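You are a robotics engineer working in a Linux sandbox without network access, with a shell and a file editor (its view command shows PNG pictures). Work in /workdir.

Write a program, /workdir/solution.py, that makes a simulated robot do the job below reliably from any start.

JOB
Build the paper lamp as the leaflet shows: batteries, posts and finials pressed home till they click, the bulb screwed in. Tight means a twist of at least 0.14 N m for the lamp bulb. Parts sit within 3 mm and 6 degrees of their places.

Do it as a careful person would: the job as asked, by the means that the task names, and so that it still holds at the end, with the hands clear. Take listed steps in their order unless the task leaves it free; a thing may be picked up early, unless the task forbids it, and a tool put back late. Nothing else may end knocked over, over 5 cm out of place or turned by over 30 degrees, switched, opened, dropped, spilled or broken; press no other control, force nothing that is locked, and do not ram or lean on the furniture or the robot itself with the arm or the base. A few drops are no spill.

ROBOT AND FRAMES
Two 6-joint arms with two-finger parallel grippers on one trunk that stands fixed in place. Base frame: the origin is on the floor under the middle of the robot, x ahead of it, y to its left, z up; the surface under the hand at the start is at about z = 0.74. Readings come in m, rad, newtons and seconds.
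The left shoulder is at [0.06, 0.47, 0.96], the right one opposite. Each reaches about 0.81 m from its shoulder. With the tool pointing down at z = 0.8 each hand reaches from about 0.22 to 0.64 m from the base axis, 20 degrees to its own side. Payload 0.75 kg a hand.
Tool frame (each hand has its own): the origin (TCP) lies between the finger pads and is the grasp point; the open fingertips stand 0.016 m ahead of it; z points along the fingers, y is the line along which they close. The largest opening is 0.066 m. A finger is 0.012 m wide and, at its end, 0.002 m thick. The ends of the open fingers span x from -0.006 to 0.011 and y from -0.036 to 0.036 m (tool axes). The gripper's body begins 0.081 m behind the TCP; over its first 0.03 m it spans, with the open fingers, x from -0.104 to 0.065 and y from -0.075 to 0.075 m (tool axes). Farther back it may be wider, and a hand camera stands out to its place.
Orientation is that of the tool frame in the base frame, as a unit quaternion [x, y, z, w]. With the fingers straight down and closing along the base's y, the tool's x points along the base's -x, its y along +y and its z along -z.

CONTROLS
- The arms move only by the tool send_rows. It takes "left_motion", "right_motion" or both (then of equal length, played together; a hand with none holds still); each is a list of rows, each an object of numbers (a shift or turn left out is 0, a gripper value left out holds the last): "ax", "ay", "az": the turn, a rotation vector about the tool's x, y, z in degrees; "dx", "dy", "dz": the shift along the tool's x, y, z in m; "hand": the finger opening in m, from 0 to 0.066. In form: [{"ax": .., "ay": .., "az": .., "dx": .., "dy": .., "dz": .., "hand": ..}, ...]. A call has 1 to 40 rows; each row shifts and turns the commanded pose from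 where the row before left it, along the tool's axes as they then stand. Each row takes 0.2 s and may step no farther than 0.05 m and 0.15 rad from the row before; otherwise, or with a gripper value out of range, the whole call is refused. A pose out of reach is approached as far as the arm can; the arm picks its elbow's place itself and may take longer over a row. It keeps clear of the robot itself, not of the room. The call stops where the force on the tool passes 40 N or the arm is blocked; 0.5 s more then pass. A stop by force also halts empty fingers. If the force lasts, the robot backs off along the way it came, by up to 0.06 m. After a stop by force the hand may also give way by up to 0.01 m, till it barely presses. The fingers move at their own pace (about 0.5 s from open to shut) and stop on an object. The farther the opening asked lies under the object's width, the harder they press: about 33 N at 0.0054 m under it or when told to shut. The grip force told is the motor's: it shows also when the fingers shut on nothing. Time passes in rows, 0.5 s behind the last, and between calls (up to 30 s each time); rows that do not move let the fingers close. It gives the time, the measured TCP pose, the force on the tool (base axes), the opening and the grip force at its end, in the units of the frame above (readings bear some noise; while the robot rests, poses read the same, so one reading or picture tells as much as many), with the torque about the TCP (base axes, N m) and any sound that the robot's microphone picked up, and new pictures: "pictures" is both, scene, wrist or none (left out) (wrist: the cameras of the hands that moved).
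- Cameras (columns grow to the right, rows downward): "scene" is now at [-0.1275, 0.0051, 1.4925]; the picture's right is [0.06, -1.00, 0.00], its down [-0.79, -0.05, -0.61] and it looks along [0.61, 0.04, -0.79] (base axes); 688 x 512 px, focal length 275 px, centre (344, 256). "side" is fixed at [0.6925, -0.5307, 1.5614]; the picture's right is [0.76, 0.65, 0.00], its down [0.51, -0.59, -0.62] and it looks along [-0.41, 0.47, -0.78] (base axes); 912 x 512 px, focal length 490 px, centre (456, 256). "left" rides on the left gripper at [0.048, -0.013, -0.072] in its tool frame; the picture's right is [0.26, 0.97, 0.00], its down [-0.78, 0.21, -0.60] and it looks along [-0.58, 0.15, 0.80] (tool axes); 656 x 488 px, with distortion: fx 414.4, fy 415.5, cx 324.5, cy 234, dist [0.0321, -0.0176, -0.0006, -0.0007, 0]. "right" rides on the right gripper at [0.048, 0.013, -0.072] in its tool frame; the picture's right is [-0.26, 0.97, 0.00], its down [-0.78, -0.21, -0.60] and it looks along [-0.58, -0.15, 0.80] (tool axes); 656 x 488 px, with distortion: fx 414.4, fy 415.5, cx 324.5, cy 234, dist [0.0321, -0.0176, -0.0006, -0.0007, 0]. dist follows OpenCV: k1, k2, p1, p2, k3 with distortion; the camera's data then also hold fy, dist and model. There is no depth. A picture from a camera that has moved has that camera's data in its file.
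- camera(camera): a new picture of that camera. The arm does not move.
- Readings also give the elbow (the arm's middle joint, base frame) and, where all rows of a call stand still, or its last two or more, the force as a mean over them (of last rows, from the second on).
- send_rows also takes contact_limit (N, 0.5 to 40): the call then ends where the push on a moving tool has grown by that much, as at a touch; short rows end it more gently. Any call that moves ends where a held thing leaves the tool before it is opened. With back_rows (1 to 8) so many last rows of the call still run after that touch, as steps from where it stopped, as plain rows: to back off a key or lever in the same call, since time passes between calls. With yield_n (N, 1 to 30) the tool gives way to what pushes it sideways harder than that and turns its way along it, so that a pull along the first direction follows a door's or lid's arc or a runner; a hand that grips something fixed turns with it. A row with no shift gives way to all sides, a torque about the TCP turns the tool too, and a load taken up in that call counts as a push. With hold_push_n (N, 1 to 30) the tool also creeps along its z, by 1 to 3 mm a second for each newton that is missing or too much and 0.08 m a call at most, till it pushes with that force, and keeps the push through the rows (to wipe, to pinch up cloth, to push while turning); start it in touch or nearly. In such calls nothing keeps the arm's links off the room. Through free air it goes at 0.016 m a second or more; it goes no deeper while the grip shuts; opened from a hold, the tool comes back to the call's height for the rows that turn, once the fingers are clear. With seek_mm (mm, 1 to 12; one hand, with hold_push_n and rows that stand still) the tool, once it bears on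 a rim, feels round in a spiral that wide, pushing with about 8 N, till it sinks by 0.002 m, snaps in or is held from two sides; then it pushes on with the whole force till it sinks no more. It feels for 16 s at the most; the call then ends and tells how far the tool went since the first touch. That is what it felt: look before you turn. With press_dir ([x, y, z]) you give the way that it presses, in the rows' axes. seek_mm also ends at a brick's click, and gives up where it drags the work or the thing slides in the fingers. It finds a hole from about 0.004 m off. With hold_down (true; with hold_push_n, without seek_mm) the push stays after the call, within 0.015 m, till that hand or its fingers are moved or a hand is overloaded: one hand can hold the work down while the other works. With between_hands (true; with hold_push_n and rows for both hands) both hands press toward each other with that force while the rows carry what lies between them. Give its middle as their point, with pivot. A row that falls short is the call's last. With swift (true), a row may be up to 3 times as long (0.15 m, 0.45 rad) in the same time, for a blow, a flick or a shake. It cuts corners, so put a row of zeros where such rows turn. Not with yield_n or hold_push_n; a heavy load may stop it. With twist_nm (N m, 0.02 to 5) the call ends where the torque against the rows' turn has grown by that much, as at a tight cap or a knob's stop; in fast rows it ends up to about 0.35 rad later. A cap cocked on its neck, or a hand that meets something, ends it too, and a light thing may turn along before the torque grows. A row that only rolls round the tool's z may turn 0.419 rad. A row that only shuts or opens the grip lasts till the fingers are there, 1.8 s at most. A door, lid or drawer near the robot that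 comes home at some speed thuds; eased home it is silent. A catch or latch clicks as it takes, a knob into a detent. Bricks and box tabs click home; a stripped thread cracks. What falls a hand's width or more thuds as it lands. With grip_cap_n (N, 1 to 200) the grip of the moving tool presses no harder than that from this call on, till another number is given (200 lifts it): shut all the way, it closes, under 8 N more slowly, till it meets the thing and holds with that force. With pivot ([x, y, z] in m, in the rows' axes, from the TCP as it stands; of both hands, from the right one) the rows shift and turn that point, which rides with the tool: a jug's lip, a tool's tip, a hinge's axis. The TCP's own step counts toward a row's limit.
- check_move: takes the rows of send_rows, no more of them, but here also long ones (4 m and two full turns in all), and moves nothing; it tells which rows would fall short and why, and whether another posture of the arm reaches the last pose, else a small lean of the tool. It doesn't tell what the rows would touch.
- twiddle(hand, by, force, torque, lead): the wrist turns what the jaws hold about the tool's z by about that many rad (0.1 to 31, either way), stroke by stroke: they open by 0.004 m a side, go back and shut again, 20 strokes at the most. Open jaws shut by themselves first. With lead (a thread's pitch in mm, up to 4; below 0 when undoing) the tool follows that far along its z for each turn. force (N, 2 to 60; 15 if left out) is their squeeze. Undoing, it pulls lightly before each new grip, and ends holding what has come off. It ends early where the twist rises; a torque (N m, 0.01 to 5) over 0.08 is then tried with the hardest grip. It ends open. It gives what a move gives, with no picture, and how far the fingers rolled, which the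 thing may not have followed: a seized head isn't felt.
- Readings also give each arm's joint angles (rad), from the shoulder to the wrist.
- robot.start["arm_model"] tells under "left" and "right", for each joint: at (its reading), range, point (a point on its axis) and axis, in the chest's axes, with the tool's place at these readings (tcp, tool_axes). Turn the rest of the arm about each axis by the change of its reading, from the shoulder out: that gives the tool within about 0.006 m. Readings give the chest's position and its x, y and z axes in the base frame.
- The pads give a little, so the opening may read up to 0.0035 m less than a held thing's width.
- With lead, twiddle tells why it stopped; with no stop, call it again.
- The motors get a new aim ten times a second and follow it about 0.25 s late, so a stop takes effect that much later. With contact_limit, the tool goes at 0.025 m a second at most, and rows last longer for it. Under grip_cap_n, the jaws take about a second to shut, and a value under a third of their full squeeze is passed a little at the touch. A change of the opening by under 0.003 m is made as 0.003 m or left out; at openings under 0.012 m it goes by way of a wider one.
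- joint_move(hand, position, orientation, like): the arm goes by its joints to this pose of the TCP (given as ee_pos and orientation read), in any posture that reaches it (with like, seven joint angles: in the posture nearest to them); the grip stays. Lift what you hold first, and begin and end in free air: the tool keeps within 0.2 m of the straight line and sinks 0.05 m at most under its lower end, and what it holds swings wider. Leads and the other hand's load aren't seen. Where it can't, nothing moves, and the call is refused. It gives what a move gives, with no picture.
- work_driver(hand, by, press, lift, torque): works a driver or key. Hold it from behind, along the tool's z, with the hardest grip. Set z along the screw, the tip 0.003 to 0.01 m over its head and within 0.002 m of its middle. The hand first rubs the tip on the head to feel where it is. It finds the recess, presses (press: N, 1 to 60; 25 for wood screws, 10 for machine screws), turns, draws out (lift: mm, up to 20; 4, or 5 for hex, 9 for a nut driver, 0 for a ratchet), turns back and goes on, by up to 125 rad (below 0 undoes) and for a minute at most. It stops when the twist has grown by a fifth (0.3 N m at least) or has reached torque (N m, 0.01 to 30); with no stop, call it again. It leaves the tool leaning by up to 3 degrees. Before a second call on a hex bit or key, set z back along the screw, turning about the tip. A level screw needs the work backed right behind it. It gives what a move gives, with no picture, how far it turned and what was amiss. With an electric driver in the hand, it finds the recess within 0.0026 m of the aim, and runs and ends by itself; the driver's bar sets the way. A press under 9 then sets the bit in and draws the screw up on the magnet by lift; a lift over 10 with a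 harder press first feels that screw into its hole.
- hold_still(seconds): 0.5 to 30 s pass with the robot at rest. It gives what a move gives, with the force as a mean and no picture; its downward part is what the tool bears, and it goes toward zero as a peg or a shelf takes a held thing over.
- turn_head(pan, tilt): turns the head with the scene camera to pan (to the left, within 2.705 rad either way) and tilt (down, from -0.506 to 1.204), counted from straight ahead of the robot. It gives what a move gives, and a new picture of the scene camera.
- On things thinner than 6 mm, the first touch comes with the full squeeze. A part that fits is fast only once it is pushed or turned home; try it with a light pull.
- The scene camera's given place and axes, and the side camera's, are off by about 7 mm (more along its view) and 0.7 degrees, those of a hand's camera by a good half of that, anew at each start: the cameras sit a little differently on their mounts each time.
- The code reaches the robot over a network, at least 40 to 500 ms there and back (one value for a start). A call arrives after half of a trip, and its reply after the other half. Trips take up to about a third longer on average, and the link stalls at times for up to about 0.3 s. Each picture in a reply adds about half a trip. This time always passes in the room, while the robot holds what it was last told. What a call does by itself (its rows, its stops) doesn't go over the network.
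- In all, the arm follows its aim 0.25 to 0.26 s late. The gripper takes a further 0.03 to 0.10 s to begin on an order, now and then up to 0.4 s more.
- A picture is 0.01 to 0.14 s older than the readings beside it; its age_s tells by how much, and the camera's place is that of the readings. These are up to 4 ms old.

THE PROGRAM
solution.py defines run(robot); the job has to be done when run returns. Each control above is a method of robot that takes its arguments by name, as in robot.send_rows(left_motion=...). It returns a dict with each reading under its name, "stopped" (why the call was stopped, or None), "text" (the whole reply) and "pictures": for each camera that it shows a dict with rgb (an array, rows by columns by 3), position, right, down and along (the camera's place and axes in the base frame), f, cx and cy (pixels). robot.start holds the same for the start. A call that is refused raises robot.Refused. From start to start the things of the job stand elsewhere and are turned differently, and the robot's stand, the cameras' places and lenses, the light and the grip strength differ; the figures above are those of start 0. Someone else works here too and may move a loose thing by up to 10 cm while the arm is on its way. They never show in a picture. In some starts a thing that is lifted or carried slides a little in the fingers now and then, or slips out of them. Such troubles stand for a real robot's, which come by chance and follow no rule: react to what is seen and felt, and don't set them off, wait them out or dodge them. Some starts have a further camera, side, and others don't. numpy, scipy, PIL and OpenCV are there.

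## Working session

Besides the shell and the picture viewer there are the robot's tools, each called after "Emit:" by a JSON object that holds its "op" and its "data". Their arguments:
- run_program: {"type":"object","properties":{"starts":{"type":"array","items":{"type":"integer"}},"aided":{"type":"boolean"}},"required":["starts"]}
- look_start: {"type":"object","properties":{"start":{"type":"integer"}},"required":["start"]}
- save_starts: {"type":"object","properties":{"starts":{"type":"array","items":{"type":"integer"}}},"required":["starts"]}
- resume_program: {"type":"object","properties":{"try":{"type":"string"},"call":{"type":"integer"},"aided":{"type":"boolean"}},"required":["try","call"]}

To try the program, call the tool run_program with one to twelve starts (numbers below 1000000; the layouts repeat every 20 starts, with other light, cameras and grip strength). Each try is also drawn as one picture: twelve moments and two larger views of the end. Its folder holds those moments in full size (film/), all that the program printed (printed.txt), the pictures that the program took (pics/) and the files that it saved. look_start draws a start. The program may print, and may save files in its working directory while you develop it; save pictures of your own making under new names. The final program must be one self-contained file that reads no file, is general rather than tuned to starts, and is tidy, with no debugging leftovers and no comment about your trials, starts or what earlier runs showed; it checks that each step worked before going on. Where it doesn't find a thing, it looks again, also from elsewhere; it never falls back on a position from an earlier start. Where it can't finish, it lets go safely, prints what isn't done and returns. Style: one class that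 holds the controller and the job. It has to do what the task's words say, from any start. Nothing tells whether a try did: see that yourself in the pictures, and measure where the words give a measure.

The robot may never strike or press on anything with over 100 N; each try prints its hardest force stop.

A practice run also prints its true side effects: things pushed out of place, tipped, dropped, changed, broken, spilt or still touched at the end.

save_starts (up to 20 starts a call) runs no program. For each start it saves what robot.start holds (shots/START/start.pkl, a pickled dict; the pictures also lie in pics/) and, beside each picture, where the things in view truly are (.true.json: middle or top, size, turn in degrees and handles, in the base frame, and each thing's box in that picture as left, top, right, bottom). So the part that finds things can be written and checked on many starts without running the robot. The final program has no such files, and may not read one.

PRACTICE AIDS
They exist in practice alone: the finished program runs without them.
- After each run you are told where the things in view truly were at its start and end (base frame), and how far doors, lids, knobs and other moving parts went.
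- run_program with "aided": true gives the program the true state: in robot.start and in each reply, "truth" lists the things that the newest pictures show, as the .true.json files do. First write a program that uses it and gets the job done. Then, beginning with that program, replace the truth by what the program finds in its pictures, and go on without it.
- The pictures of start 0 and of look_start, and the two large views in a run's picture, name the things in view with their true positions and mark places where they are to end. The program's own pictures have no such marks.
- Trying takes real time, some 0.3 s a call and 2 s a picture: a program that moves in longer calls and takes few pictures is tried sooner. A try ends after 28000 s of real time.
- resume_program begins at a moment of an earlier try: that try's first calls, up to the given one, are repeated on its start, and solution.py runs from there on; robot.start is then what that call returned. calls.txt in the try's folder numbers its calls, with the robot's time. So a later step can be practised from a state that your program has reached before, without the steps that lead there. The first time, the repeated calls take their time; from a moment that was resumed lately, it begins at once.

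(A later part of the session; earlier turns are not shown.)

```bash
cd /workdir; cat src/job.py
```

```text
    def park(self, arm):
        if np.abs(arm.joints - PARKED).max() > 0.1:
            self.travel(arm, PARKED)

    # ------------------------------------------------------------ planning

    @property
    def margin(self):
        """The room that a plan has to leave; less after each setback."""
        return 0.0025 * 0.7 ** self.setbacks

    def best_pose(self, arm, poses, jaws, rise, things, margin):
        """Of these poses of the tool, the merit and number of the one where a part is best taken or left.

        After setbacks chance has a say, so that other ways get tried."""
        options, best = [], None
        skin = np.vstack([fingers_skin(jaws.opening), fingers_skin(jaws.width)])
        for number, T in enumerate(poses):
            stops = [self.joints_for(arm, T)]
            if slack(stops[0]) > 20 * margin:
                stops += [self.joints_for(arm, near) for near in (T @ shift(0, 0, -BACK), shift(0, 0, rise) @ T)]
                if min(map(slack, stops)) > 20 * margin and np.ptp(stops, axis=0).max() < 1.4:
                    luck = self.rng.normal(0, 0.1 * self.setbacks)
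                    options.append((min(*map(slack, stops), 0.4) / 0.4 + 0.2 * slack(stops[0]) + luck, number, stops))
        for ease, number, stops in sorted(options, key=lambda option: -option[0]):
            if best is not None and ease + 1 < best[0]:
                break
            fingers = moved(shift(*(0.0045 * poses[number][2, :3])), skin)
            room = min(self.clearance(arm, q, things, fingers) for q in stops)
            if room > margin and (best is None or ease + min(room / 0.008, 1) > best[0]):
                best = ease + min(room / 0.008, 1), number
        return best

    def picks(self, arm, kind, T, choice, things):
        """The grips out of the choice, each turned its best way, with which the arm can take a part that lies at T."""
        found = []
        for bonus, grip in choice:
            turned = [G for G in kind.ways @ grip if abs(T[2] @ G[:, 1]) < kind.askew and T[2] @ G[:, 2] < 0.2]
            poses = [T @ G for G in turned]
            best = self.best_pose(arm, poses, jaws_for(kind, grip), kind.lift, things, 0.8 * self.margin)
            if best is not None:
                found.append(Record(merit=best[0] + bonus, arm=arm, grip=turned[best[1]]))
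        return found

    def holds_on(self, part):
        """The ways in which the free hands can take a part."""
        things = self.surroundings(self.left, [part], other_arm=False)
        return [hold for arm in self.arms if arm.held is None
                for hold in self.picks(arm, part.model, placed(part), part.model.grips, things)]

    def ending(self, arm, part, grip, seat, margin):
        """How well the arm can seat a part that it holds so, turned which way, and how far it slides by itself."""
        kind, things = part.model, self.surroundings(arm, [part], other_arm=False)
        goals = seat @ kind.ways
        for slide in kind.slides:
            poses = [shift(0, 0, slide) @ self.base.T @ goal @ grip for goal in goals]
            best = self.best_pose(arm, poses, jaws_for(kind, grip), kind.hover + 0.02 - slide, things, margin)
            if best is not None:
                return Record(merit=best[0] - 50 * slide, goal=goals[best[1]], slide=slide)
        return None

    def plans(self, part, holds, seat, margin):
        """Ways to get a part to its seat from these holds, each with the step that follows the taking."""
        direct = [Record(merit=hold.merit + end.merit - 4 * hold.arm.stuck, part=part, hold=hold,
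                         step=partial(self.put_in, hold.arm, end.goal, end.slide))
                  for hold in holds for end in [self.ending(hold.arm, part, hold.grip, seat, margin)] if end]
        if not holds or any(plan.hold.arm.stuck < 2 for plan in direct):
            return direct
        ends = [Record(merit=bonus + end.merit, arm=arm, grip=grip)
                for arm in self.arms for bonus, grip in part.model.grips
                for end in [self.ending(arm, part, grip, seat, self.margin)] if end]
        holds, ends = (sorted(options, key=lambda option: -option.merit) for options in (holds, ends))
        if part.model.lays:
            return self.plan_rests(part, holds, ends) or direct
        return self.plan_passes(part, holds, ends, margin) or direct

    def resting_places(self, part):
        """Chance poses in which the part could rest on a free spot of the mat."""
        kind, things = part.model, self.surroundings(self.left, [part, self.fixtures[0]], other_arm=False)
        spots = [(x, y) for x in np.arange(-0.215, 0.07, 0.015) for y in np.arange(-0.37, 0.38, 0.015)
                 if gap(np.array([[x, y, 0.02, 0.0], [x, y, 0.04, 0.0]]), things, 0.15) > kind.radius + 0.01]
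        for _ in range(3000 * bool(spots)):
            R, height, _ = kind.rests[self.rng.integers(max(kind.lays, 1))]
            heart = pose(rz(self.rng.uniform(0, 2 * np.pi)) @ R, (*self.rng.choice(spots), height))
            yield heart @ shift(*-np.array(kind.heart))

    def layings(self, hold, kind, T, things):
        """The merit and the part's pose, if it can be laid down at T from this hold."""
        turn = np.arctan2(hold.grip[0, 1], hold.grip[1, 1]) if len(kind.ways) > 4 else 0
        puts = self.picks(hold.arm, kind, T, [(0, pose(rz(turn)) @ hold.grip)], things)
        return [(put.merit, T @ put.grip @ inverse(hold.grip)) for put in puts]

    def plan_rests(self, part, holds, ends):
        """Ways to lay the part down on the mat so that it can be taken anew with one of these grips."""
        kind, things, plans = part.model, self.surroundings(self.left, [part], other_arm=False), []
        for trial, T in enumerate(self.resting_places(part)):
            if len(plans) * trial > 1500:
                break
            hold = holds[int(len(holds) * self.rng.random() ** 2)]
            for merit, rest in self.layings(hold, kind, T, things):
                later = [pick.merit + end.merit for end in ends[:10]
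                         for pick in self.picks(end.arm, kind, T, [(0, end.grip)], things)]
                if later:
                    plans.append(Record(merit=(hold.merit + merit + max(later)) / 2 - 4, part=part, hold=hold,
                                        step=partial(self.lay_down, hold.arm, rest)))
        return plans

    def plan_passes(self, part, holds, ends, margin):
        """Ways to pass the part to the other hand, which takes it with one of these grips."""
        kind, things, plans = part.model, self.surroundings(self.left, [part], other_arm=False), []
        pairs = [(hold, end, grip) for hold in holds for end in ends if end.arm is not hold.arm
                 for grip in kind.ways @ end.grip]
        taker = np.vstack([fingers_skin(kind.opening), GRIPPER_SKIN])
        for hold, end, grip in sorted(pairs, key=lambda pair: -pair[0].merit - pair[1].merit):
            if hold.grip[:3, 2] @ grip[:3, 2] > 0.5:
                continue
            if gap(moved(grip, taker), obstacles(hand_boxes(hold.grip, kind.opening))) < 0.008 + margin:
                continue
            places = []
            for T in (pose(rz(turn), place) for place in MEETING_PLACES for turn in ALL_WAYS):
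                stops = [(arm, self.joints_for(arm, T @ G @ shift(0, 0, -back)))
                         for arm, G in ((hold.arm, hold.grip), (end.arm, grip)) for back in (0, BACK)]
                places.append((min(slack(q) for _, q in stops), T, stops))
            for ease, T, stops in sorted(places, key=lambda place: -place[0])[:12]:
                room = min(gap(moved(T, shell(kind.boxes, 0.02)), things),
                           *(self.clearance(arm, q, things, fingers_skin(kind.opening)) for arm, q in stops))
                if ease > 48 * self.margin and room > 0.02:
                    plans.append(Record(merit=hold.merit + end.merit + min(ease, 0.4) - 4, part=part, hold=hold,
                                        step=partial(self.pass_over, hold.arm, T, grip)))
                    break
            if len(plans) > 3:
                break
        return plans

    def panel_ease(self, T):
        """The joints' slack at the panel that is hardest to reach when the base lies at T."""
        return max(merit + min(slack(self.joints_for(arm, shift(0, 0, height) @ T @ PANEL.seats[0] @ way @ grip))
                               for height in (0, PANEL.hover))
                   for arm in self.arms for way in PANEL.ways for merit, grip in FAR_PANEL_GRIPS)

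    # ------------------------------------------------------------ finding

    def view(self, arm, spot, distance, heading, pitch):
        """Brings the arm's camera to look at a spot, as near to this direction as it gets."""
        wish = rz(heading) @ ry(pitch) @ [1, 0, 0]
        self.travel(arm, self.vantage(arm, [spot], distance, lambda along: 4 * along @ wish), OPEN)

    def visit(self, spot, pitch):
        """Brings a free hand near enough to look at a spot from a chance side, and tells which hand."""
        arm = self.left if spot[1] + self.rng.normal(0, 0.06) > 0 else self.right
        arm = arm if arm.held is None else self.other(arm)
        self.attempt(self.view, arm, spot, 0.25, self.rng.uniform(0, 2 * np.pi), pitch)
        return arm

    def survey(self):
        """Finds the kit and the loose parts, and learns the arms' errors on the way."""
        self.locate_kit()
        for arm in self.arms:
            self.attempt(self.park, arm)
        for arm in self.arms:
            for number, (x, y, distance, heading, pitch) in enumerate(SURVEY):
                self.attempt(self.view, arm, (x, -arm.side * y, 0.035), distance, arm.side * heading, pitch)
                if number == 0:
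                    self.measure_mount(arm)
                self.scan(arm)
            self.attempt(self.park, arm)
        for kind in self.wanted():
            self.search_for(kind)

    def search_for(self, kind, near=()):
        """Looks for a missing part, first at these places, then all over the mat from changing sides."""
        everywhere = [(x, y) for y in (0, -0.2, -0.38, 0.2, 0.36) for x in (-0.16, 0.02)]
        for x, y in [place[:2] for place in near] * 3 + everywhere * 2:
            if not among(kind, self.wanted()):
                break
            self.scan(self.visit((x, y, 0.02), 1.25))

    def find_again(self, part, seat):
        """Seeks a stray part: where it last rested or in its seat if it was over these, else anywhere."""
        kind, last = part.model, apply(placed(part), part.model.heart)
        part.astray, part.missed, part.parent = False, 0, None
        goal = self.base.T @ self.nearest_way(part, seat)
        for T, sunk in ((shift(0, 0, 0.003) @ goal, 0.004), (part.origin, 0.001)):
            heart = apply(T, kind.heart)
            for tilt in (0.02, 0.04, 0.08, 0.02) if np.hypot(*(heart - last)[:2]) < 0.05 else ():
                part.T = T
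                arm = self.visit(heart + [0, 0, 0.8 * kind.heart[2]], 0.8)
                self.doubt(part, variances(0.001, 0.001, sunk, tilt, tilt, 0.02))
                if self.borne_out(self.look(arm, focus=[part]), part, 0.55):
                    part.origin = part.T
                    return
        if kind is PANEL:
            part.astray = True
            raise RuntimeError('a panel is not in sight')
        self.parts = [other for other in self.parts if other is not part]
        self.search_for(kind, [last])

    def find_base(self, *poses):
        """Finds the base anew: at one of these poses, or else anywhere near."""
        doubt = variances(0.008, 0.008, 1e-4, 1e-4, 1e-4, 0.08)
        nearly = variances(0.002, 0.002, 2e-4, 0.001, 0.001, 0.02)
        for _ in range(3):
            chance = [self.base.T @ nudge(self.rng.normal(0, (0.05, 0.05, 0, 0, 0, 0.15))) for _ in range(60)]
            arm = self.visit(self.base.T[:3, 3], 1.1)
            self.loosen(self.base, variances(0.003, 0.003, 0, 0, 0, 0.04))
            result = self.pin_down([arm], self.base, [(0.6, T, doubt) for T in (*poses, *chance)], nearly)
            self.note('base', self.base.T[:3, 3], logm(self.base.T[:3, :3]))
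            if self.borne_out(result, self.base, 0.55):
                self.base.astray = False
                return
        raise RuntimeError('the base is not in sight')

    def see_held(self, arm, slide=0.0003, turn=0.005, alone=False):
        """Finds anew how the part lies in the jaws, allowing for a slight slide and turn, and for a sudden large one.

        A panel that is only seen edge on can't tell of a large one."""
        part, arms = arm.held, [arm] if alone else self.arms
        if self.has_dropped(arm):
            raise RuntimeError(f'the {part.model.name} slipped out of the jaws')
        self.loosen(part, self.pad_doubt(part, slide, turn))
        wide, pad = self.pad_doubt(part, 0.008, 0.25), shift(*PAD)
        rivals = [(0.75, part.T, self.pad_doubt(part, 0.004, 0.08)), (0.45, part.T, wide)]
        rivals += [(0.3, pad @ pose(ry(turn)) @ inverse(pad) @ part.T, wide) for turn in (0.5, -0.5, 1, -1, 1.5, -1.5)]
        eyes = np.array([(inverse(placed(part)) @ placed(seer.camera))[:3, 3] for seer in arms]) - part.model.heart
        if part.model is PANEL and (np.abs(eyes[:, 1]) < 0.35 * np.linalg.norm(eyes, axis=1)).all():
            rivals = []
        return self.pin_down(arms, part, rivals, self.pad_doubt(part, 0.001, 0.02, 0.0004, part.model.twist))

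    def observe(self, arm, marks):
        """Brings the other hand's camera to see these points from beside this hand, and looks at the held part."""
        kind, other, across = arm.held.model, self.other(arm), arm.tool.T[:3, 1]

        def liking(along):
            return 1.5 * abs(along @ across) - 2 * abs(along[2] + 0.45)

        self.relax(arm)
        for distance in (0.15 + kind.span, 0.26 + kind.span):
            with suppress(RuntimeError):
                self.travel(other, self.vantage(other, marks, distance, liking, [arm.held]), OPEN)
                break
        else:
            self.note('no observer')
            self.park(other)
        return self.see_held(arm, 0.002, 0.04)

    def inspect(self, arm):
        """Looks at the held part from the side, where it is."""
        arm.course = [arm.tool.T]
        self.observe(arm, apply(placed(arm.held), [arm.held.model.heart]))

    def watch(self, arm, goal):
        """Brings the other hand's camera to see the held part enter its seat."""
        kind = arm.held.model
        arm.course = [self.over(arm, goal, height) for height in np.arange(0, kind.hover, 0.04)]
        marks = [(x, 0, kind.entry + z) for x in (-kind.span, kind.span) for z in (0.002, 0.015)]
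        share, amount = support(self.observe(arm, apply(self.base.T @ goal, marks)), [self.base])
        self.note('base share', share, amount)
        if amount > 60 and share < 0.25:
            self.base.astray = True
< truncated lines 261-465 >
...  fit = self.misfit(part, goal)
        if self.clicked and fit.inside and fit.above > 0.001:
            self.note('EXTRA')
            self.straighten(arm, goal)
            self.press(arm, kind.push)
        if not self.clicked and not fit.inside:
            self.back_out(arm, goal, kind.hover)
            raise RuntimeError(f'the {kind.name} does not go down')
        self.let_go(arm)
        part.loose, part.origin, part.pushes = False, part.T, part.pushes + 1
        seated = variances([0.001] * 3, [0.01] * 3)
        result = self.pin_down(self.arms, part, [(0.85, self.base.T @ goal, seated)], seated)
        part.astray = not self.borne_out(result, part, 0.25)

    def is_home(self, part, seat):
        fit = self.misfit(part, seat)
        if part.model is BULB or not fit.inside:
            return False
        if part.model.push:
            return part.clicked or (part.pushes > 1 and fit.above < 0.0008)
        return fit.above < 0.002 + 0.0003 * part.pushes and fit.beside < 0.003 and fit.askew < 0.08

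    def fix(self, part, seat):
        """Enters a part as built in."""
        part.T, part.parent, part.done = self.nearest_way(part, seat), self.base, True
        self.doubt(part, variances([0.0003] * 3, [0.004] * 3))
        self.note('DONE', part.model.name)

    def swing(self, arm, T, bulb, width, margin, steps=18, aside=np.zeros(3)):
        """Joint readings that swing the tool from T clockwise round the socket, and a little aside, while it can."""
        things, path = self.surroundings(arm, [bulb], other_arm=False), []
        for step in range(steps):
            turn = self.base.T @ pose(rz(-SWING_STEP * step)) @ inverse(self.base.T)
            q = self.joints_for(arm, shift(*(aside * min(step / 4, 1))) @ turn @ T)
            if slack(q) < margin or self.clearance(arm, q, things, fingers_skin(width)) < 0.006:
                break
            if path and np.abs(q - path[-1]).max() > 0.45:
                break
            path.append(q)
        return path

    def stroke(self, arm, bulb, steps, place):
        """Turns the bulb once, bearing down and drawing the base back to its place.

        Tells the twist at the end, the joints' friction and all."""
        aside = np.clip(place - self.base.T[:3, 3], -0.002, 0.002) * [1, 1, 0]
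        path = self.swing(arm, arm.tool.T, bulb, BULB.width, 0.04, steps, aside)
        if len(path) < 4:
            raise RuntimeError('there is no room to turn the bulb')
        reply = self.play(arm, [arm.joints] * 2 + path, rest=3, force=5, free=False)
        bulb.T[2, 3] = max(bulb.T[2, 3] - THREAD_LEAD * SWING_STEP * len(path) / (2 * np.pi), BULB.seats[0][2, 3])
        torque = np.array(reply[arm.name + '_wrist_torque'])
        twist = torque @ (UP - forward(arm.side, arm.joints)[:3, 2]) / 2
        self.note('stroke', len(path), twist, reply[arm.name + '_force'], torque, arm.width, 'q2', min(q[2] for q in path), 'base', self.base.T[:2, 3], logm(self.base.T[:3, :3])[2])
        return None if reply['stopped'] else twist

    def screw_in(self, bulb, seat):
        """Turns the bulb stroke by stroke till the pads slip on it against a twist well beyond what is asked.

        The first strokes tell the joints' friction. If the pads slip too early, they squeeze harder."""
        bulb.T, bulb.parent, bulb.loose = shift(0, 0, self.misfit(bulb, seat).above) @ seat, self.base, False
        starts = [(sum(min(q[2] / NEARLY_STRAIGHT, 1) for q in path) - 6 * np.hypot(*grip[:2, 2]), arm, grip)
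                  for arm in self.arms for _, first in BULB_TURNING_GRIPS for grip in BULB.ways @ first
                  for path in [self.swing(arm, placed(bulb) @ grip, bulb, BULB.opening, 0.18)]]
        _, arm, grip = max(starts, key=lambda start: start[0] + self.rng.normal(0, self.setbacks))
        self.park(self.other(arm))
        self.doubt(bulb, variances(0.0005, 0.0005, 0.0015, 0.02, 0.02, 0.001))
        self.grasp(arm, bulb, grip)
        twists, tight, stalled, harder, place = [], 0, 0, 0.0, self.base.T[:3, 3]
        for _ in range(45):
            stalled += self.misfit(bulb, seat).above < 0.0006
            steps = 8 if tight or stalled else 18
            twist = self.stroke(arm, bulb, steps, place)
            self.relax(arm)
            self.send(arm, [{'hand': BULB.opening}])
            if twist is not None:
                twists.append(twist)
                friction = min(np.median(twists[:5]), 0.18) if len(twists) > 3 else 0.15
                tight = tight + 1 if twist - friction > np.interp(stalled, (8, 20), (0.17, 0.08)) else 0
                start = self.base.T @ shift(*bulb.T[:3, 3]) @ grip
                self.play(arm, self.swing(arm, start, bulb, BULB.opening, 0.05, steps)[::-2] or [arm.joints], rest=1)
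            self.loosen(self.base, variances(0.0015, 0.0015, 0, 0, 0, 0.03))
            self.loosen(bulb, variances(0, 0, 0.001, 0.003, 0.003, 0))
            self.look(arm, focus=[self.base, bulb])
            if tight >= 2 and self.misfit(bulb, seat).above < 0.0025 + 0.0005 * (tight - 2):
                self.let_go(arm)
                return self.fix(bulb, seat)
            self.settle(arm, self.base.T @ shift(*bulb.T[:3, 3]) @ grip)
            harder = min(harder + 2.5 * (stalled > 3 and not tight), 10)
            if not self.shut(arm, BULB, harder):
                bulb.astray = True
                raise RuntimeError('the jaws missed the bulb')
        raise RuntimeError('the bulb does not get tight')

    def base_way(self, goal):
        """The poses of the base as it is first slid and then turned to the goal."""
        slid = pose(self.base.T[:3, :3], goal[:3, 3])
        return [self.base.T, slid, slid @ nudge(offset(slid, goal) / 2), goal]

    def better_place(self):
        """A pose near the base's first one that brings the far panel within easier reach, if there is need and room."""
        ease, now = self.panel_ease(self.base.T), logm(self.base.T[:3, :3])[2]
        self.note('ease', ease)
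        if ease > 0.22:
            return None
        built = [part for part in self.parts if rides_on(part, self.base)]
        things = self.surroundings(self.left, built + self.fixtures[:1], other_arm=False)
        skin, goals = shell(BASE.boxes, 0.012), [(ease + 0.02, None)]
        for (x, y), turn in product(BASE_SHIFTS, np.arange(-4, 6) * 0.092):
            goal = pose(rz(turn), (x, y, self.base.T[2, 3]))
            room = min(gap(moved(T, skin), things) for T in self.base_way(goal)[1:])
            if room > 0.005:
                effort = np.linalg.norm((goal - self.base.T)[:2, 3]) + 0.1 * abs(turn - now)
                goals.append((min(self.panel_ease(goal), 0.32) - effort + 3 * min(room, 0.015) - 0.045, goal))
        return max(goals, key=lambda option: option[0])[1]

    def base_holds(self, goal):
        """The ways to hold the base on its way. The arm bears it best with the elbow well bent and bending no more."""
        things = self.surroundings(self.left, [self.base], other_arm=False)
        empty = [arm for arm in self.arms if arm.held is None]
        for arm, grip in product(empty, [G for _, first in BASE.grips for G in BASE.ways @ first]):
            stops = np.array([self.joints_for(arm, T @ grip) for T in self.base_way(goal)])
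            if min(map(slack, stops)) > 24 * self.margin and np.ptp(stops, axis=0).max() < 1.5:
                best = self.best_pose(arm, [self.base.T @ grip], BASE, 0.0, things, self.margin)
                if best is not None:
                    bending = np.maximum(np.diff(stops[1:, 2]) + 0.005, 0).sum()
                    yield Record(merit=best[0] + 3 * min(*stops[:, 2], 1.0) - 15 * bending, arm=arm, grip=grip)

    def make_room(self):
        """Shifts and turns the base a little while the far panel is out of easy reach."""
        for _ in range(3):
            goal = self.better_place()
            if goal is None:
                return
            self.note('ROOM', goal[:3, 3], logm(goal[:3, :3]), self.panel_ease(goal))
            hold = max(self.base_holds(goal), key=lambda hold: hold.merit, default=None)
            if hold is None:
                raise RuntimeError('the base is out of reach')
            self.note('HOLD', hold.arm.name, hold.grip[:3, 2], *[self.joints_for(hold.arm, T @ hold.grip).round(2) for T in self.base_way(goal)])
            self.move_base(hold.arm, hold.grip, goal)

    def move_base(self, arm, grip, goal):
        """Takes the base by its socket, slides it, and turns it with most of its weight off the mat."""
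        self.park(self.other(arm))
        self.grasp(arm, self.base, grip)
        way, up = self.base_way(goal), shift(0, 0, 0.003)
        _, slid, _, end = way @ inverse(self.base.T) @ arm.tool.T
        self.base.astray = True
        for T, pull in ((slid, 3), (up @ slid, 6), (up @ end, 6), (end, 0)):
            for _ in range(3):
                if not self.glide(arm, T, step=0.003, rest=2, force=-pull, free=False, tries=1)['stopped']:
                    break
            self.note('carried', (T - arm.tool.T)[:3, 3] * 1e3, logm(T[:3, :3] @ arm.tool.T[:3, :3].T), self.reply[arm.name + '_force'])
        self.base.T = goal
        self.let_go(arm)
        self.find_base(*way[::-1])

    # ------------------------------------------------------------ the job

    def attempt(self, step, *arguments):
        """Does a step, and tells whether it went through."""
        try:
            step(*arguments)
            return True
        except (RuntimeError, ValueError, self.robot.Refused) as trouble:
            print(f'Setback: {trouble}.')
            self.note('SETBACK', trouble)
            return False

    def free_hands(self, seat=None):
        """Opens jaws that have nothing to carry."""
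        for arm in self.arms:
            arm.course = []
            if self.has_dropped(arm):
                arm.held.astray = True
            if arm.jaws is not None:
                if arm.held is None or arm.held.astray or (seat is not None and self.misfit(arm.held, seat).inside):
                    self.let_go(arm)

    def advance(self, kind, seat):
        """Does the next step toward getting a part of this kind into the seat, from wherever things are."""
        self.free_hands(seat)
        for part in self.parts[1:]:
            if not part.done:
                self.loosen(part, 0.1 * variances(part.model.play))
        if self.base.astray:
            self.find_base()
        for part in [part for part in self.parts if part.astray]:
            self.find_again(part, seat)
        spare = [part for part in self.parts if part.model is kind and not part.done]
        for arm in self.arms:
            if arm.held is not None:
                if kind is BULB and self.setbacks < 3:
                    self.make_room()
                return self.carry_on(arm, seat)
        for part in spare:
            if self.is_home(part, seat):
                return self.fix(part, seat)
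            if self.misfit(part, seat).inside:
                return self.screw_in(part, seat) if kind is BULB else self.push_again(part, seat)
        plans = [plan for part in spare for plan in self.plans(part, self.holds_on(part), seat, self.margin)]
        if not plans:
            self.search_for(kind)
            for part in self.parts:
                part.astray = part.loose and self.setbacks in (2, 7) and (part.model is kind or self.setbacks > 2)
            raise RuntimeError(f'no {kind.name} is within reach')
        plan = max(plans, key=lambda plan: plan.merit)
        self.note('TAKE', kind.name, plan.part.T[:3, 3], plan.hold.arm.name, 'z', plan.hold.grip[:3, 2], 'at', apply(plan.hold.grip, PAD), plan.step.func.__name__, plan.merit)
        self.take(plan.hold.arm, plan.part, plan.hold.grip)
        self.lift(plan.hold.arm)

    def carry_on(self, arm, seat):
        """Does the best next step with the part in the hand."""
        plans = self.plans(arm.held, [Record(merit=0, arm=arm, grip=inverse(arm.held.T))], seat, 0.0)
        arm.stuck += 1
        if not plans:
            self.inspect(arm)
            raise RuntimeError(f'no way leads on with the {arm.held.model.name}')
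        plan = max(plans, key=lambda plan: plan.merit)
        self.note('STEP', plan.step.func.__name__, arm.name, plan.merit, plan.step.args[-1] if plan.step.func == self.put_in else '')
        plan.step()

    def push_again(self, part, seat):
        """Grips a part that is in its seat but not home and pushes it on; if that is no use, takes it out."""
        hold = max(self.holds_on(part), key=lambda hold: hold.merit, default=None)
        if hold is None:
            raise RuntimeError(f'the {part.model.name} is not home and cannot be gripped')
        self.note('AGAIN', part.model.name, part.pushes)
        goal, part.loose = self.nearest_way(part, seat), False
        self.take(hold.arm, part, hold.grip)
        if part.pushes > 2:
            part.pushes = 0
            return self.lift(hold.arm)
        self.watch(hold.arm, goal)
        self.send_home(hold.arm, goal)

    def built(self, kind):
        return sum(part.model is kind and part.done for part in self.parts)

    def install(self, kind, number):
        self.setbacks = 0
        for _ in range(45):
            self.setbacks += not self.attempt(self.advance, kind, kind.seats[number])
            if self.built(kind) > number:
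                return
            if self.setbacks > 12:
                break
        raise RuntimeError(f'{kind.name} {number + 1} could not be put in')

    def put_away(self, arm):
        """Lays the held part back where it came from, or else on a free spot of the mat."""
        part, hold = arm.held, Record(arm=arm, grip=inverse(arm.held.T))
        things = self.surroundings(arm, other_arm=False)
        for T in [part.origin, *self.resting_places(part)]:
            for _, rest in self.layings(hold, part.model, T, things):
                if self.attempt(self.lay_down, arm, rest) or arm.held is None or self.has_dropped(arm):
                    return

    def assemble(self):
        self.survey()
        self.attempt(self.make_room)
        for kind in STEPS:
            for number in range(len(kind.seats)):
                self.install(kind, number)

    def build(self):
        """Does the job, and leaves the hands empty and clear."""
        finished = self.attempt(self.assemble)
        self.attempt(self.free_hands)
        for arm in self.arms:
            if arm.held is not None:
                self.attempt(self.put_away, arm)
        self.attempt(self.free_hands)
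        for arm in self.arms:
            if self.base is not None:
                self.attempt(self.park, arm)
        missing = {kind.name: len(kind.seats) - self.built(kind) for kind in STEPS}
        listed = ', '.join(f'{count} x {name}' for name, count in missing.items() if count)
        print('The lamp is built.' if finished else f'Not put in: {listed}.')
```

```bash
cd /workdir; sed -n 258,470p src/job.py
```

```text
        self.note('base share', share, amount)
        if amount > 60 and share < 0.25:
            self.base.astray = True
            raise RuntimeError('the base is not where it was')

    def nearest_way(self, part, seat):
        R = (inverse(self.base.T) @ placed(part))[:3, :3]
        return max(seat @ part.model.ways, key=lambda goal: (goal[:3, :3] * R).sum())

    def misfit(self, part, seat):
        """How far the part is beside and above its seat, and its highest corner; its tilt; and if it is safely in."""
        kind, D = part.model, inverse(self.base.T @ self.nearest_way(part, seat)) @ placed(part)
        beside, above, corner = np.hypot(*D[:2, 3]), D[2, 3], D[2, 3] + kind.span * np.hypot(*D[2, :2])
        askew = np.arccos(min(D[2, 2], 1)) if len(kind.ways) > 4 else np.linalg.norm(logm(D[:3, :3]))
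        self.note_misfit(kind, D)
        inside = corner < kind.secure and beside < 0.005 and askew < 0.2
        return Record(beside=beside, above=above, corner=corner, askew=askew, inside=inside)

    # ------------------------------------------------------------ handling

    @staticmethod
    def has_dropped(arm):
        return arm.held is not None and arm.width < max(0.4 * arm.jaws.width, arm.jaws.width - 0.006)

    def shut(self, arm, jaws, harder=0.0):
        """Shuts the jaws, and tells whether a thing of the expected width is between them."""
        arm.jaws = jaws
        self.send(arm, [{'hand': 0.0}], grip_cap_n=jaws.squeeze + harder)
        self.note('closed', arm.width)
        return max(0.4 * jaws.width, jaws.width - 0.004) < arm.width < jaws.width + 0.003

    def grasp(self, arm, part, grip):
        """Comes up to the part, sees that it is there, and shuts the jaws on it."""
        kind, jaws, giver = part.model, jaws_for(part.model, grip), self.holder(part)
        self.travel(arm, self.joints_for(arm, placed(part) @ grip @ shift(0, 0, -BACK)), jaws.opening)
        for back in (BACK, 0.015):
            if back < BACK:
                self.glide(arm, placed(part) @ grip @ shift(0, 0, -back), rest=1)
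            if giver:
                self.see_held(giver, 0.001, 0.02)
                continue
            if part.loose or back == BACK:
                self.loosen(part, self.resting_doubt(kind, part.T, 0.002, 0.04) if part.loose else variances(kind.play))
            result = self.look(arm, focus=[part])
            mistakable = part.loose and among(kind, (FINIAL, POST, BULB))
            if mistakable and back == BACK and self.reconsider(result.sights[0].view, part):
                raise RuntimeError(f'the {kind.name} lies another way round than it seemed')
            if not self.borne_out(result, part, (0.4 if part.loose else 0.27) * 0.9 ** self.setbacks, if_hidden=True):
                part.astray = True
                raise RuntimeError(f'the {kind.name} is not where it was')
        self.settle(arm, placed(part) @ grip)
        self.note('at part', arm.name, (apply(arm.tool.T, PAD) - apply(placed(part) @ grip, PAD)) * 1e3)
        if not self.shut(arm, jaws):
            part.astray = not giver
            raise RuntimeError(f'the jaws missed the {kind.name}')

    def attach(self, arm, part, grip):
        """Enters a part as held. The jaws have centred it and squared it to the pads."""
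        pad = shift(*PAD)
        error = offset(arm.tool.T @ pad, placed(part) @ grip @ pad) * [1, 0, 1, 0, 1, 0]
        part.T, part.parent, arm.held = pad @ nudge(error) @ inverse(grip @ pad), arm.tool, part
        self.doubt(part, self.pad_doubt(part, 0.001, 0.02, 0.0004, part.model.twist))

    def let_go(self, arm):
        """Opens the jaws and draws the hand back along its fingers."""
        self.relax(arm, REST_FORCE * (arm.held is not None))
        self.send(arm, [{'hand': min(max(arm.jaws.opening, arm.width + 0.008), OPEN)}, {}])
        part, arm.held, arm.jaws, arm.course, arm.stuck = arm.held, None, None, [], 0
        if part is not None:
            part.T, part.parent, part.clicked = placed(part), None, self.clicked
            self.doubt(part, variances([0.0015] * 3, [0.02] * 3))
        self.attempt(self.glide, arm, arm.tool.T @ shift(0, 0, -BACK))

    def take(self, arm, part, grip):
        self.park(self.other(arm))
        self.grasp(arm, part, grip)
        part.origin, self.clicked = placed(part), False
        self.attach(arm, part, grip)

    def lift(self, arm):
        """Lifts the held part clear of what is round it. If it sticks, it is let go."""
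        part, start = arm.held, arm.tool.T.copy()
        things, skin = self.surroundings(arm), moved(placed(part), shell(part.model.boxes, 0.012))
        height = next(height for height in np.arange(part.model.lift, 0.2, 0.01)
                      if gap(moved(shift(0, 0, height), skin), things) > 0.003 or height > part.model.hover + 0.01)
        for goal in np.linspace(0, height, int(height / 0.02) + 2)[1:]:
            reply = self.glide(arm, shift(0, 0, goal) @ start, step=0.004, free=False)
            self.note('lift', goal, (arm.tool.T - start)[:3, 3] * 1e3, reply[arm.name + '_force'])
            if not self.has_dropped(arm) and (reply['stopped'] or arm.tool.T[2, 3] < start[2, 3] + goal - 0.009):
                self.glide(arm, start, step=0.004, free=False)
                self.let_go(arm)
                part.astray = True
                raise RuntimeError(f'the {part.model.name} sticks')
            if self.has_dropped(arm):
                break
        self.see_held(arm, 0.001, 0.03, alone=True)

    def lay_down(self, arm, rest):
        part = arm.held
        self.travel(arm, self.joints_for(arm, shift(0, 0, part.model.lift) @ rest @ inverse(part.T)))
        self.see_held(arm, 0.001, 0.03, alone=True)
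        self.glide(arm, shift(0, 0, 0.008) @ rest @ inverse(part.T), free=False)
        self.glide(arm, shift(0, 0, -0.002) @ rest @ inverse(part.T), step=0.003, rest=1, free=False)
        self.let_go(arm)
        part.T, part.origin, part.loose = rest, rest, True
        self.doubt(part, self.resting_doubt(part.model, rest, 0.003, 0.08))
        part.astray = not self.borne_out(self.look(arm, focus=[part]), part, 0.4)

    def pass_over(self, giver, place, grip):
        part, taker = giver.held, self.other(giver)
        self.travel(giver, self.joints_for(giver, place @ inverse(part.T)))
        self.inspect(giver)
        self.grasp(taker, part, grip)
        self.attach(taker, part, grip)
        giver.held = None
        self.let_go(giver)
        self.see_held(taker, 0.0005, 0.02)
        taker.course = [taker.tool.T]
        self.park(giver)

    def over(self, arm, goal, height):
        """The pose of the tool that holds its part this high over the goal; a round part keeps its turn."""
        D = shift(0, 0, height) @ self.base.T @ goal
        if len(arm.held.model.ways) > 4:
            D[:3, :3] = upright(placed(arm.held))[:3, :3]
        return D @ inverse(arm.held.T)

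    def press(self, arm, force):
        """Presses the held part straight down for a moment, and sees where that has left it."""
        self.play(arm, [arm.joints] * 4, rest=2, force=np.linspace(0.25, 1, 4) * force, free=False, tries=1)
        self.note('pressed', force, self.reply[arm.name + '_force'], self.reply[arm.name + '_wrist_torque'], self.clicked)
        self.relax(arm, REST_FORCE)
        self.loosen(self.base, variances(0.0005, 0.0005, 0, 0, 0, 0.004))
        self.see_held(arm, 0.0007, 0.02)

    def back_out(self, arm, goal, height):
        """Draws the held part straight up, till it is clear of the opening at this height."""
        self.note('RETRY')
        rise = height + 0.005 - min(self.misfit(arm.held, goal).above, height)
        self.glide(arm, shift(0, 0, rise) @ arm.tool.T, step=0.004, free=False)
        self.see_held(arm, 0.0007, 0.03)

    def thread(self, arm, goal, height, stray):
        """Lowers the held part through the opening that it meets at this height, and tells whether it went in."""
        part, aside = arm.held, shift(*self.rng.normal(0, stray, 2), 0)
        for _ in range(2):
            if self.misfit(part, goal).askew > 0.25:
                raise RuntimeError(f'the {part.model.name} has turned in the jaws')
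            self.glide(arm, self.over(arm, goal, height + 0.007), step=0.005, rest=1)
            self.see_held(arm)
            if self.misfit(part, goal).beside < 0.0015:
                break
        depth = np.clip(0.08 * height, 0.007, 0.012)
        stops = [aside @ self.over(arm, goal, height + way) for way in (0.0055, -depth)]
        self.glide(arm, *stops, step=0.002, rest=1, free=False)
        self.see_held(arm, 0.0007, 0.03)
        for force, least in ((5, -0.002), (9, 0.001)):
            fit = self.misfit(part, goal)
            if least < height - fit.corner < 0.005 and fit.beside < 0.003 and not self.clicked:
                self.press(arm, force)
        fit = self.misfit(part, goal)
        if self.clicked or (fit.corner < height - 0.004 and fit.beside < 0.004 and fit.askew < 0.15):
            return True
        self.back_out(arm, goal, height)
        return False

    def put_in(self, arm, goal, slide):
        """Brings the held part over its seat, threads it in and sends it home."""
        kind = arm.held.model
        above = shift(0, 0, kind.hover + 0.022) @ self.base.T @ goal
        self.travel(arm, self.joints_for(arm, above @ inverse(arm.held.T)))
        self.clicked = False
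        self.watch(arm, goal)
        for height in sorted({kind.hover, kind.entry}, reverse=True):
            if not any(self.thread(arm, goal, height, 0.0004 * attempt) for attempt in range(5)):
                raise RuntimeError(f'the {kind.name} does not go in')
        if kind is BULB:
            return self.let_go(arm)
        self.send_home(arm, goal, slide)

    def straighten(self, arm, goal):
        """Brings the pads back in line with the seat, if they drag the part aside in it."""
        part, pads = arm.held, apply(arm.tool.T, PAD)
        miss = (apply(self.base.T @ self.nearest_way(part, goal) @ inverse(placed(part)), pads) - pads) * [1, 1, 0]
        if np.linalg.norm(miss) > 0.002:
            self.note('STRAIGHTEN', miss * 1e3)
            self.glide(arm, shift(*miss) @ arm.tool.T, step=0.002, rest=1, free=False)

    def send_home(self, arm, goal, slide=0):
        """Lowers a part that has entered its seat to the bottom, presses it home, lets go and checks.

        A part that has clicked but still stands proud is pressed once more."""
        part, kind = arm.held, arm.held.model
        fit = self.misfit(part, goal)
        while fit.above > slide + (0.005 if kind.push else 0.002) and not self.clicked:
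            step = min(fit.above - slide, 0.032)
            self.glide(arm, self.over(arm, goal, fit.above - step), step=0.004, rest=1, free=False)
            self.see_held(arm, 0.0007, 0.02)
            before, fit = fit, self.misfit(part, goal)
            if before.above - fit.above < 0.5 * step or fit.beside > 0.005:
                break
        for force in np.array([1, 1.3, 1.6, 1.9]) * kind.push if kind.push else (4, 8):
            if not fit.inside or (self.clicked if kind.push else fit.above < 0.001 + 1.4 * slide):
                break
            if kind.push:
                self.straighten(arm, goal)
            self.press(arm, force)
            fit = self.misfit(part, goal)
        if self.clicked and fit.inside and fit.above > 0.001:
            self.note('EXTRA')
            self.straighten(arm, goal)
            self.press(arm, kind.push)
        if not self.clicked and not fit.inside:
```

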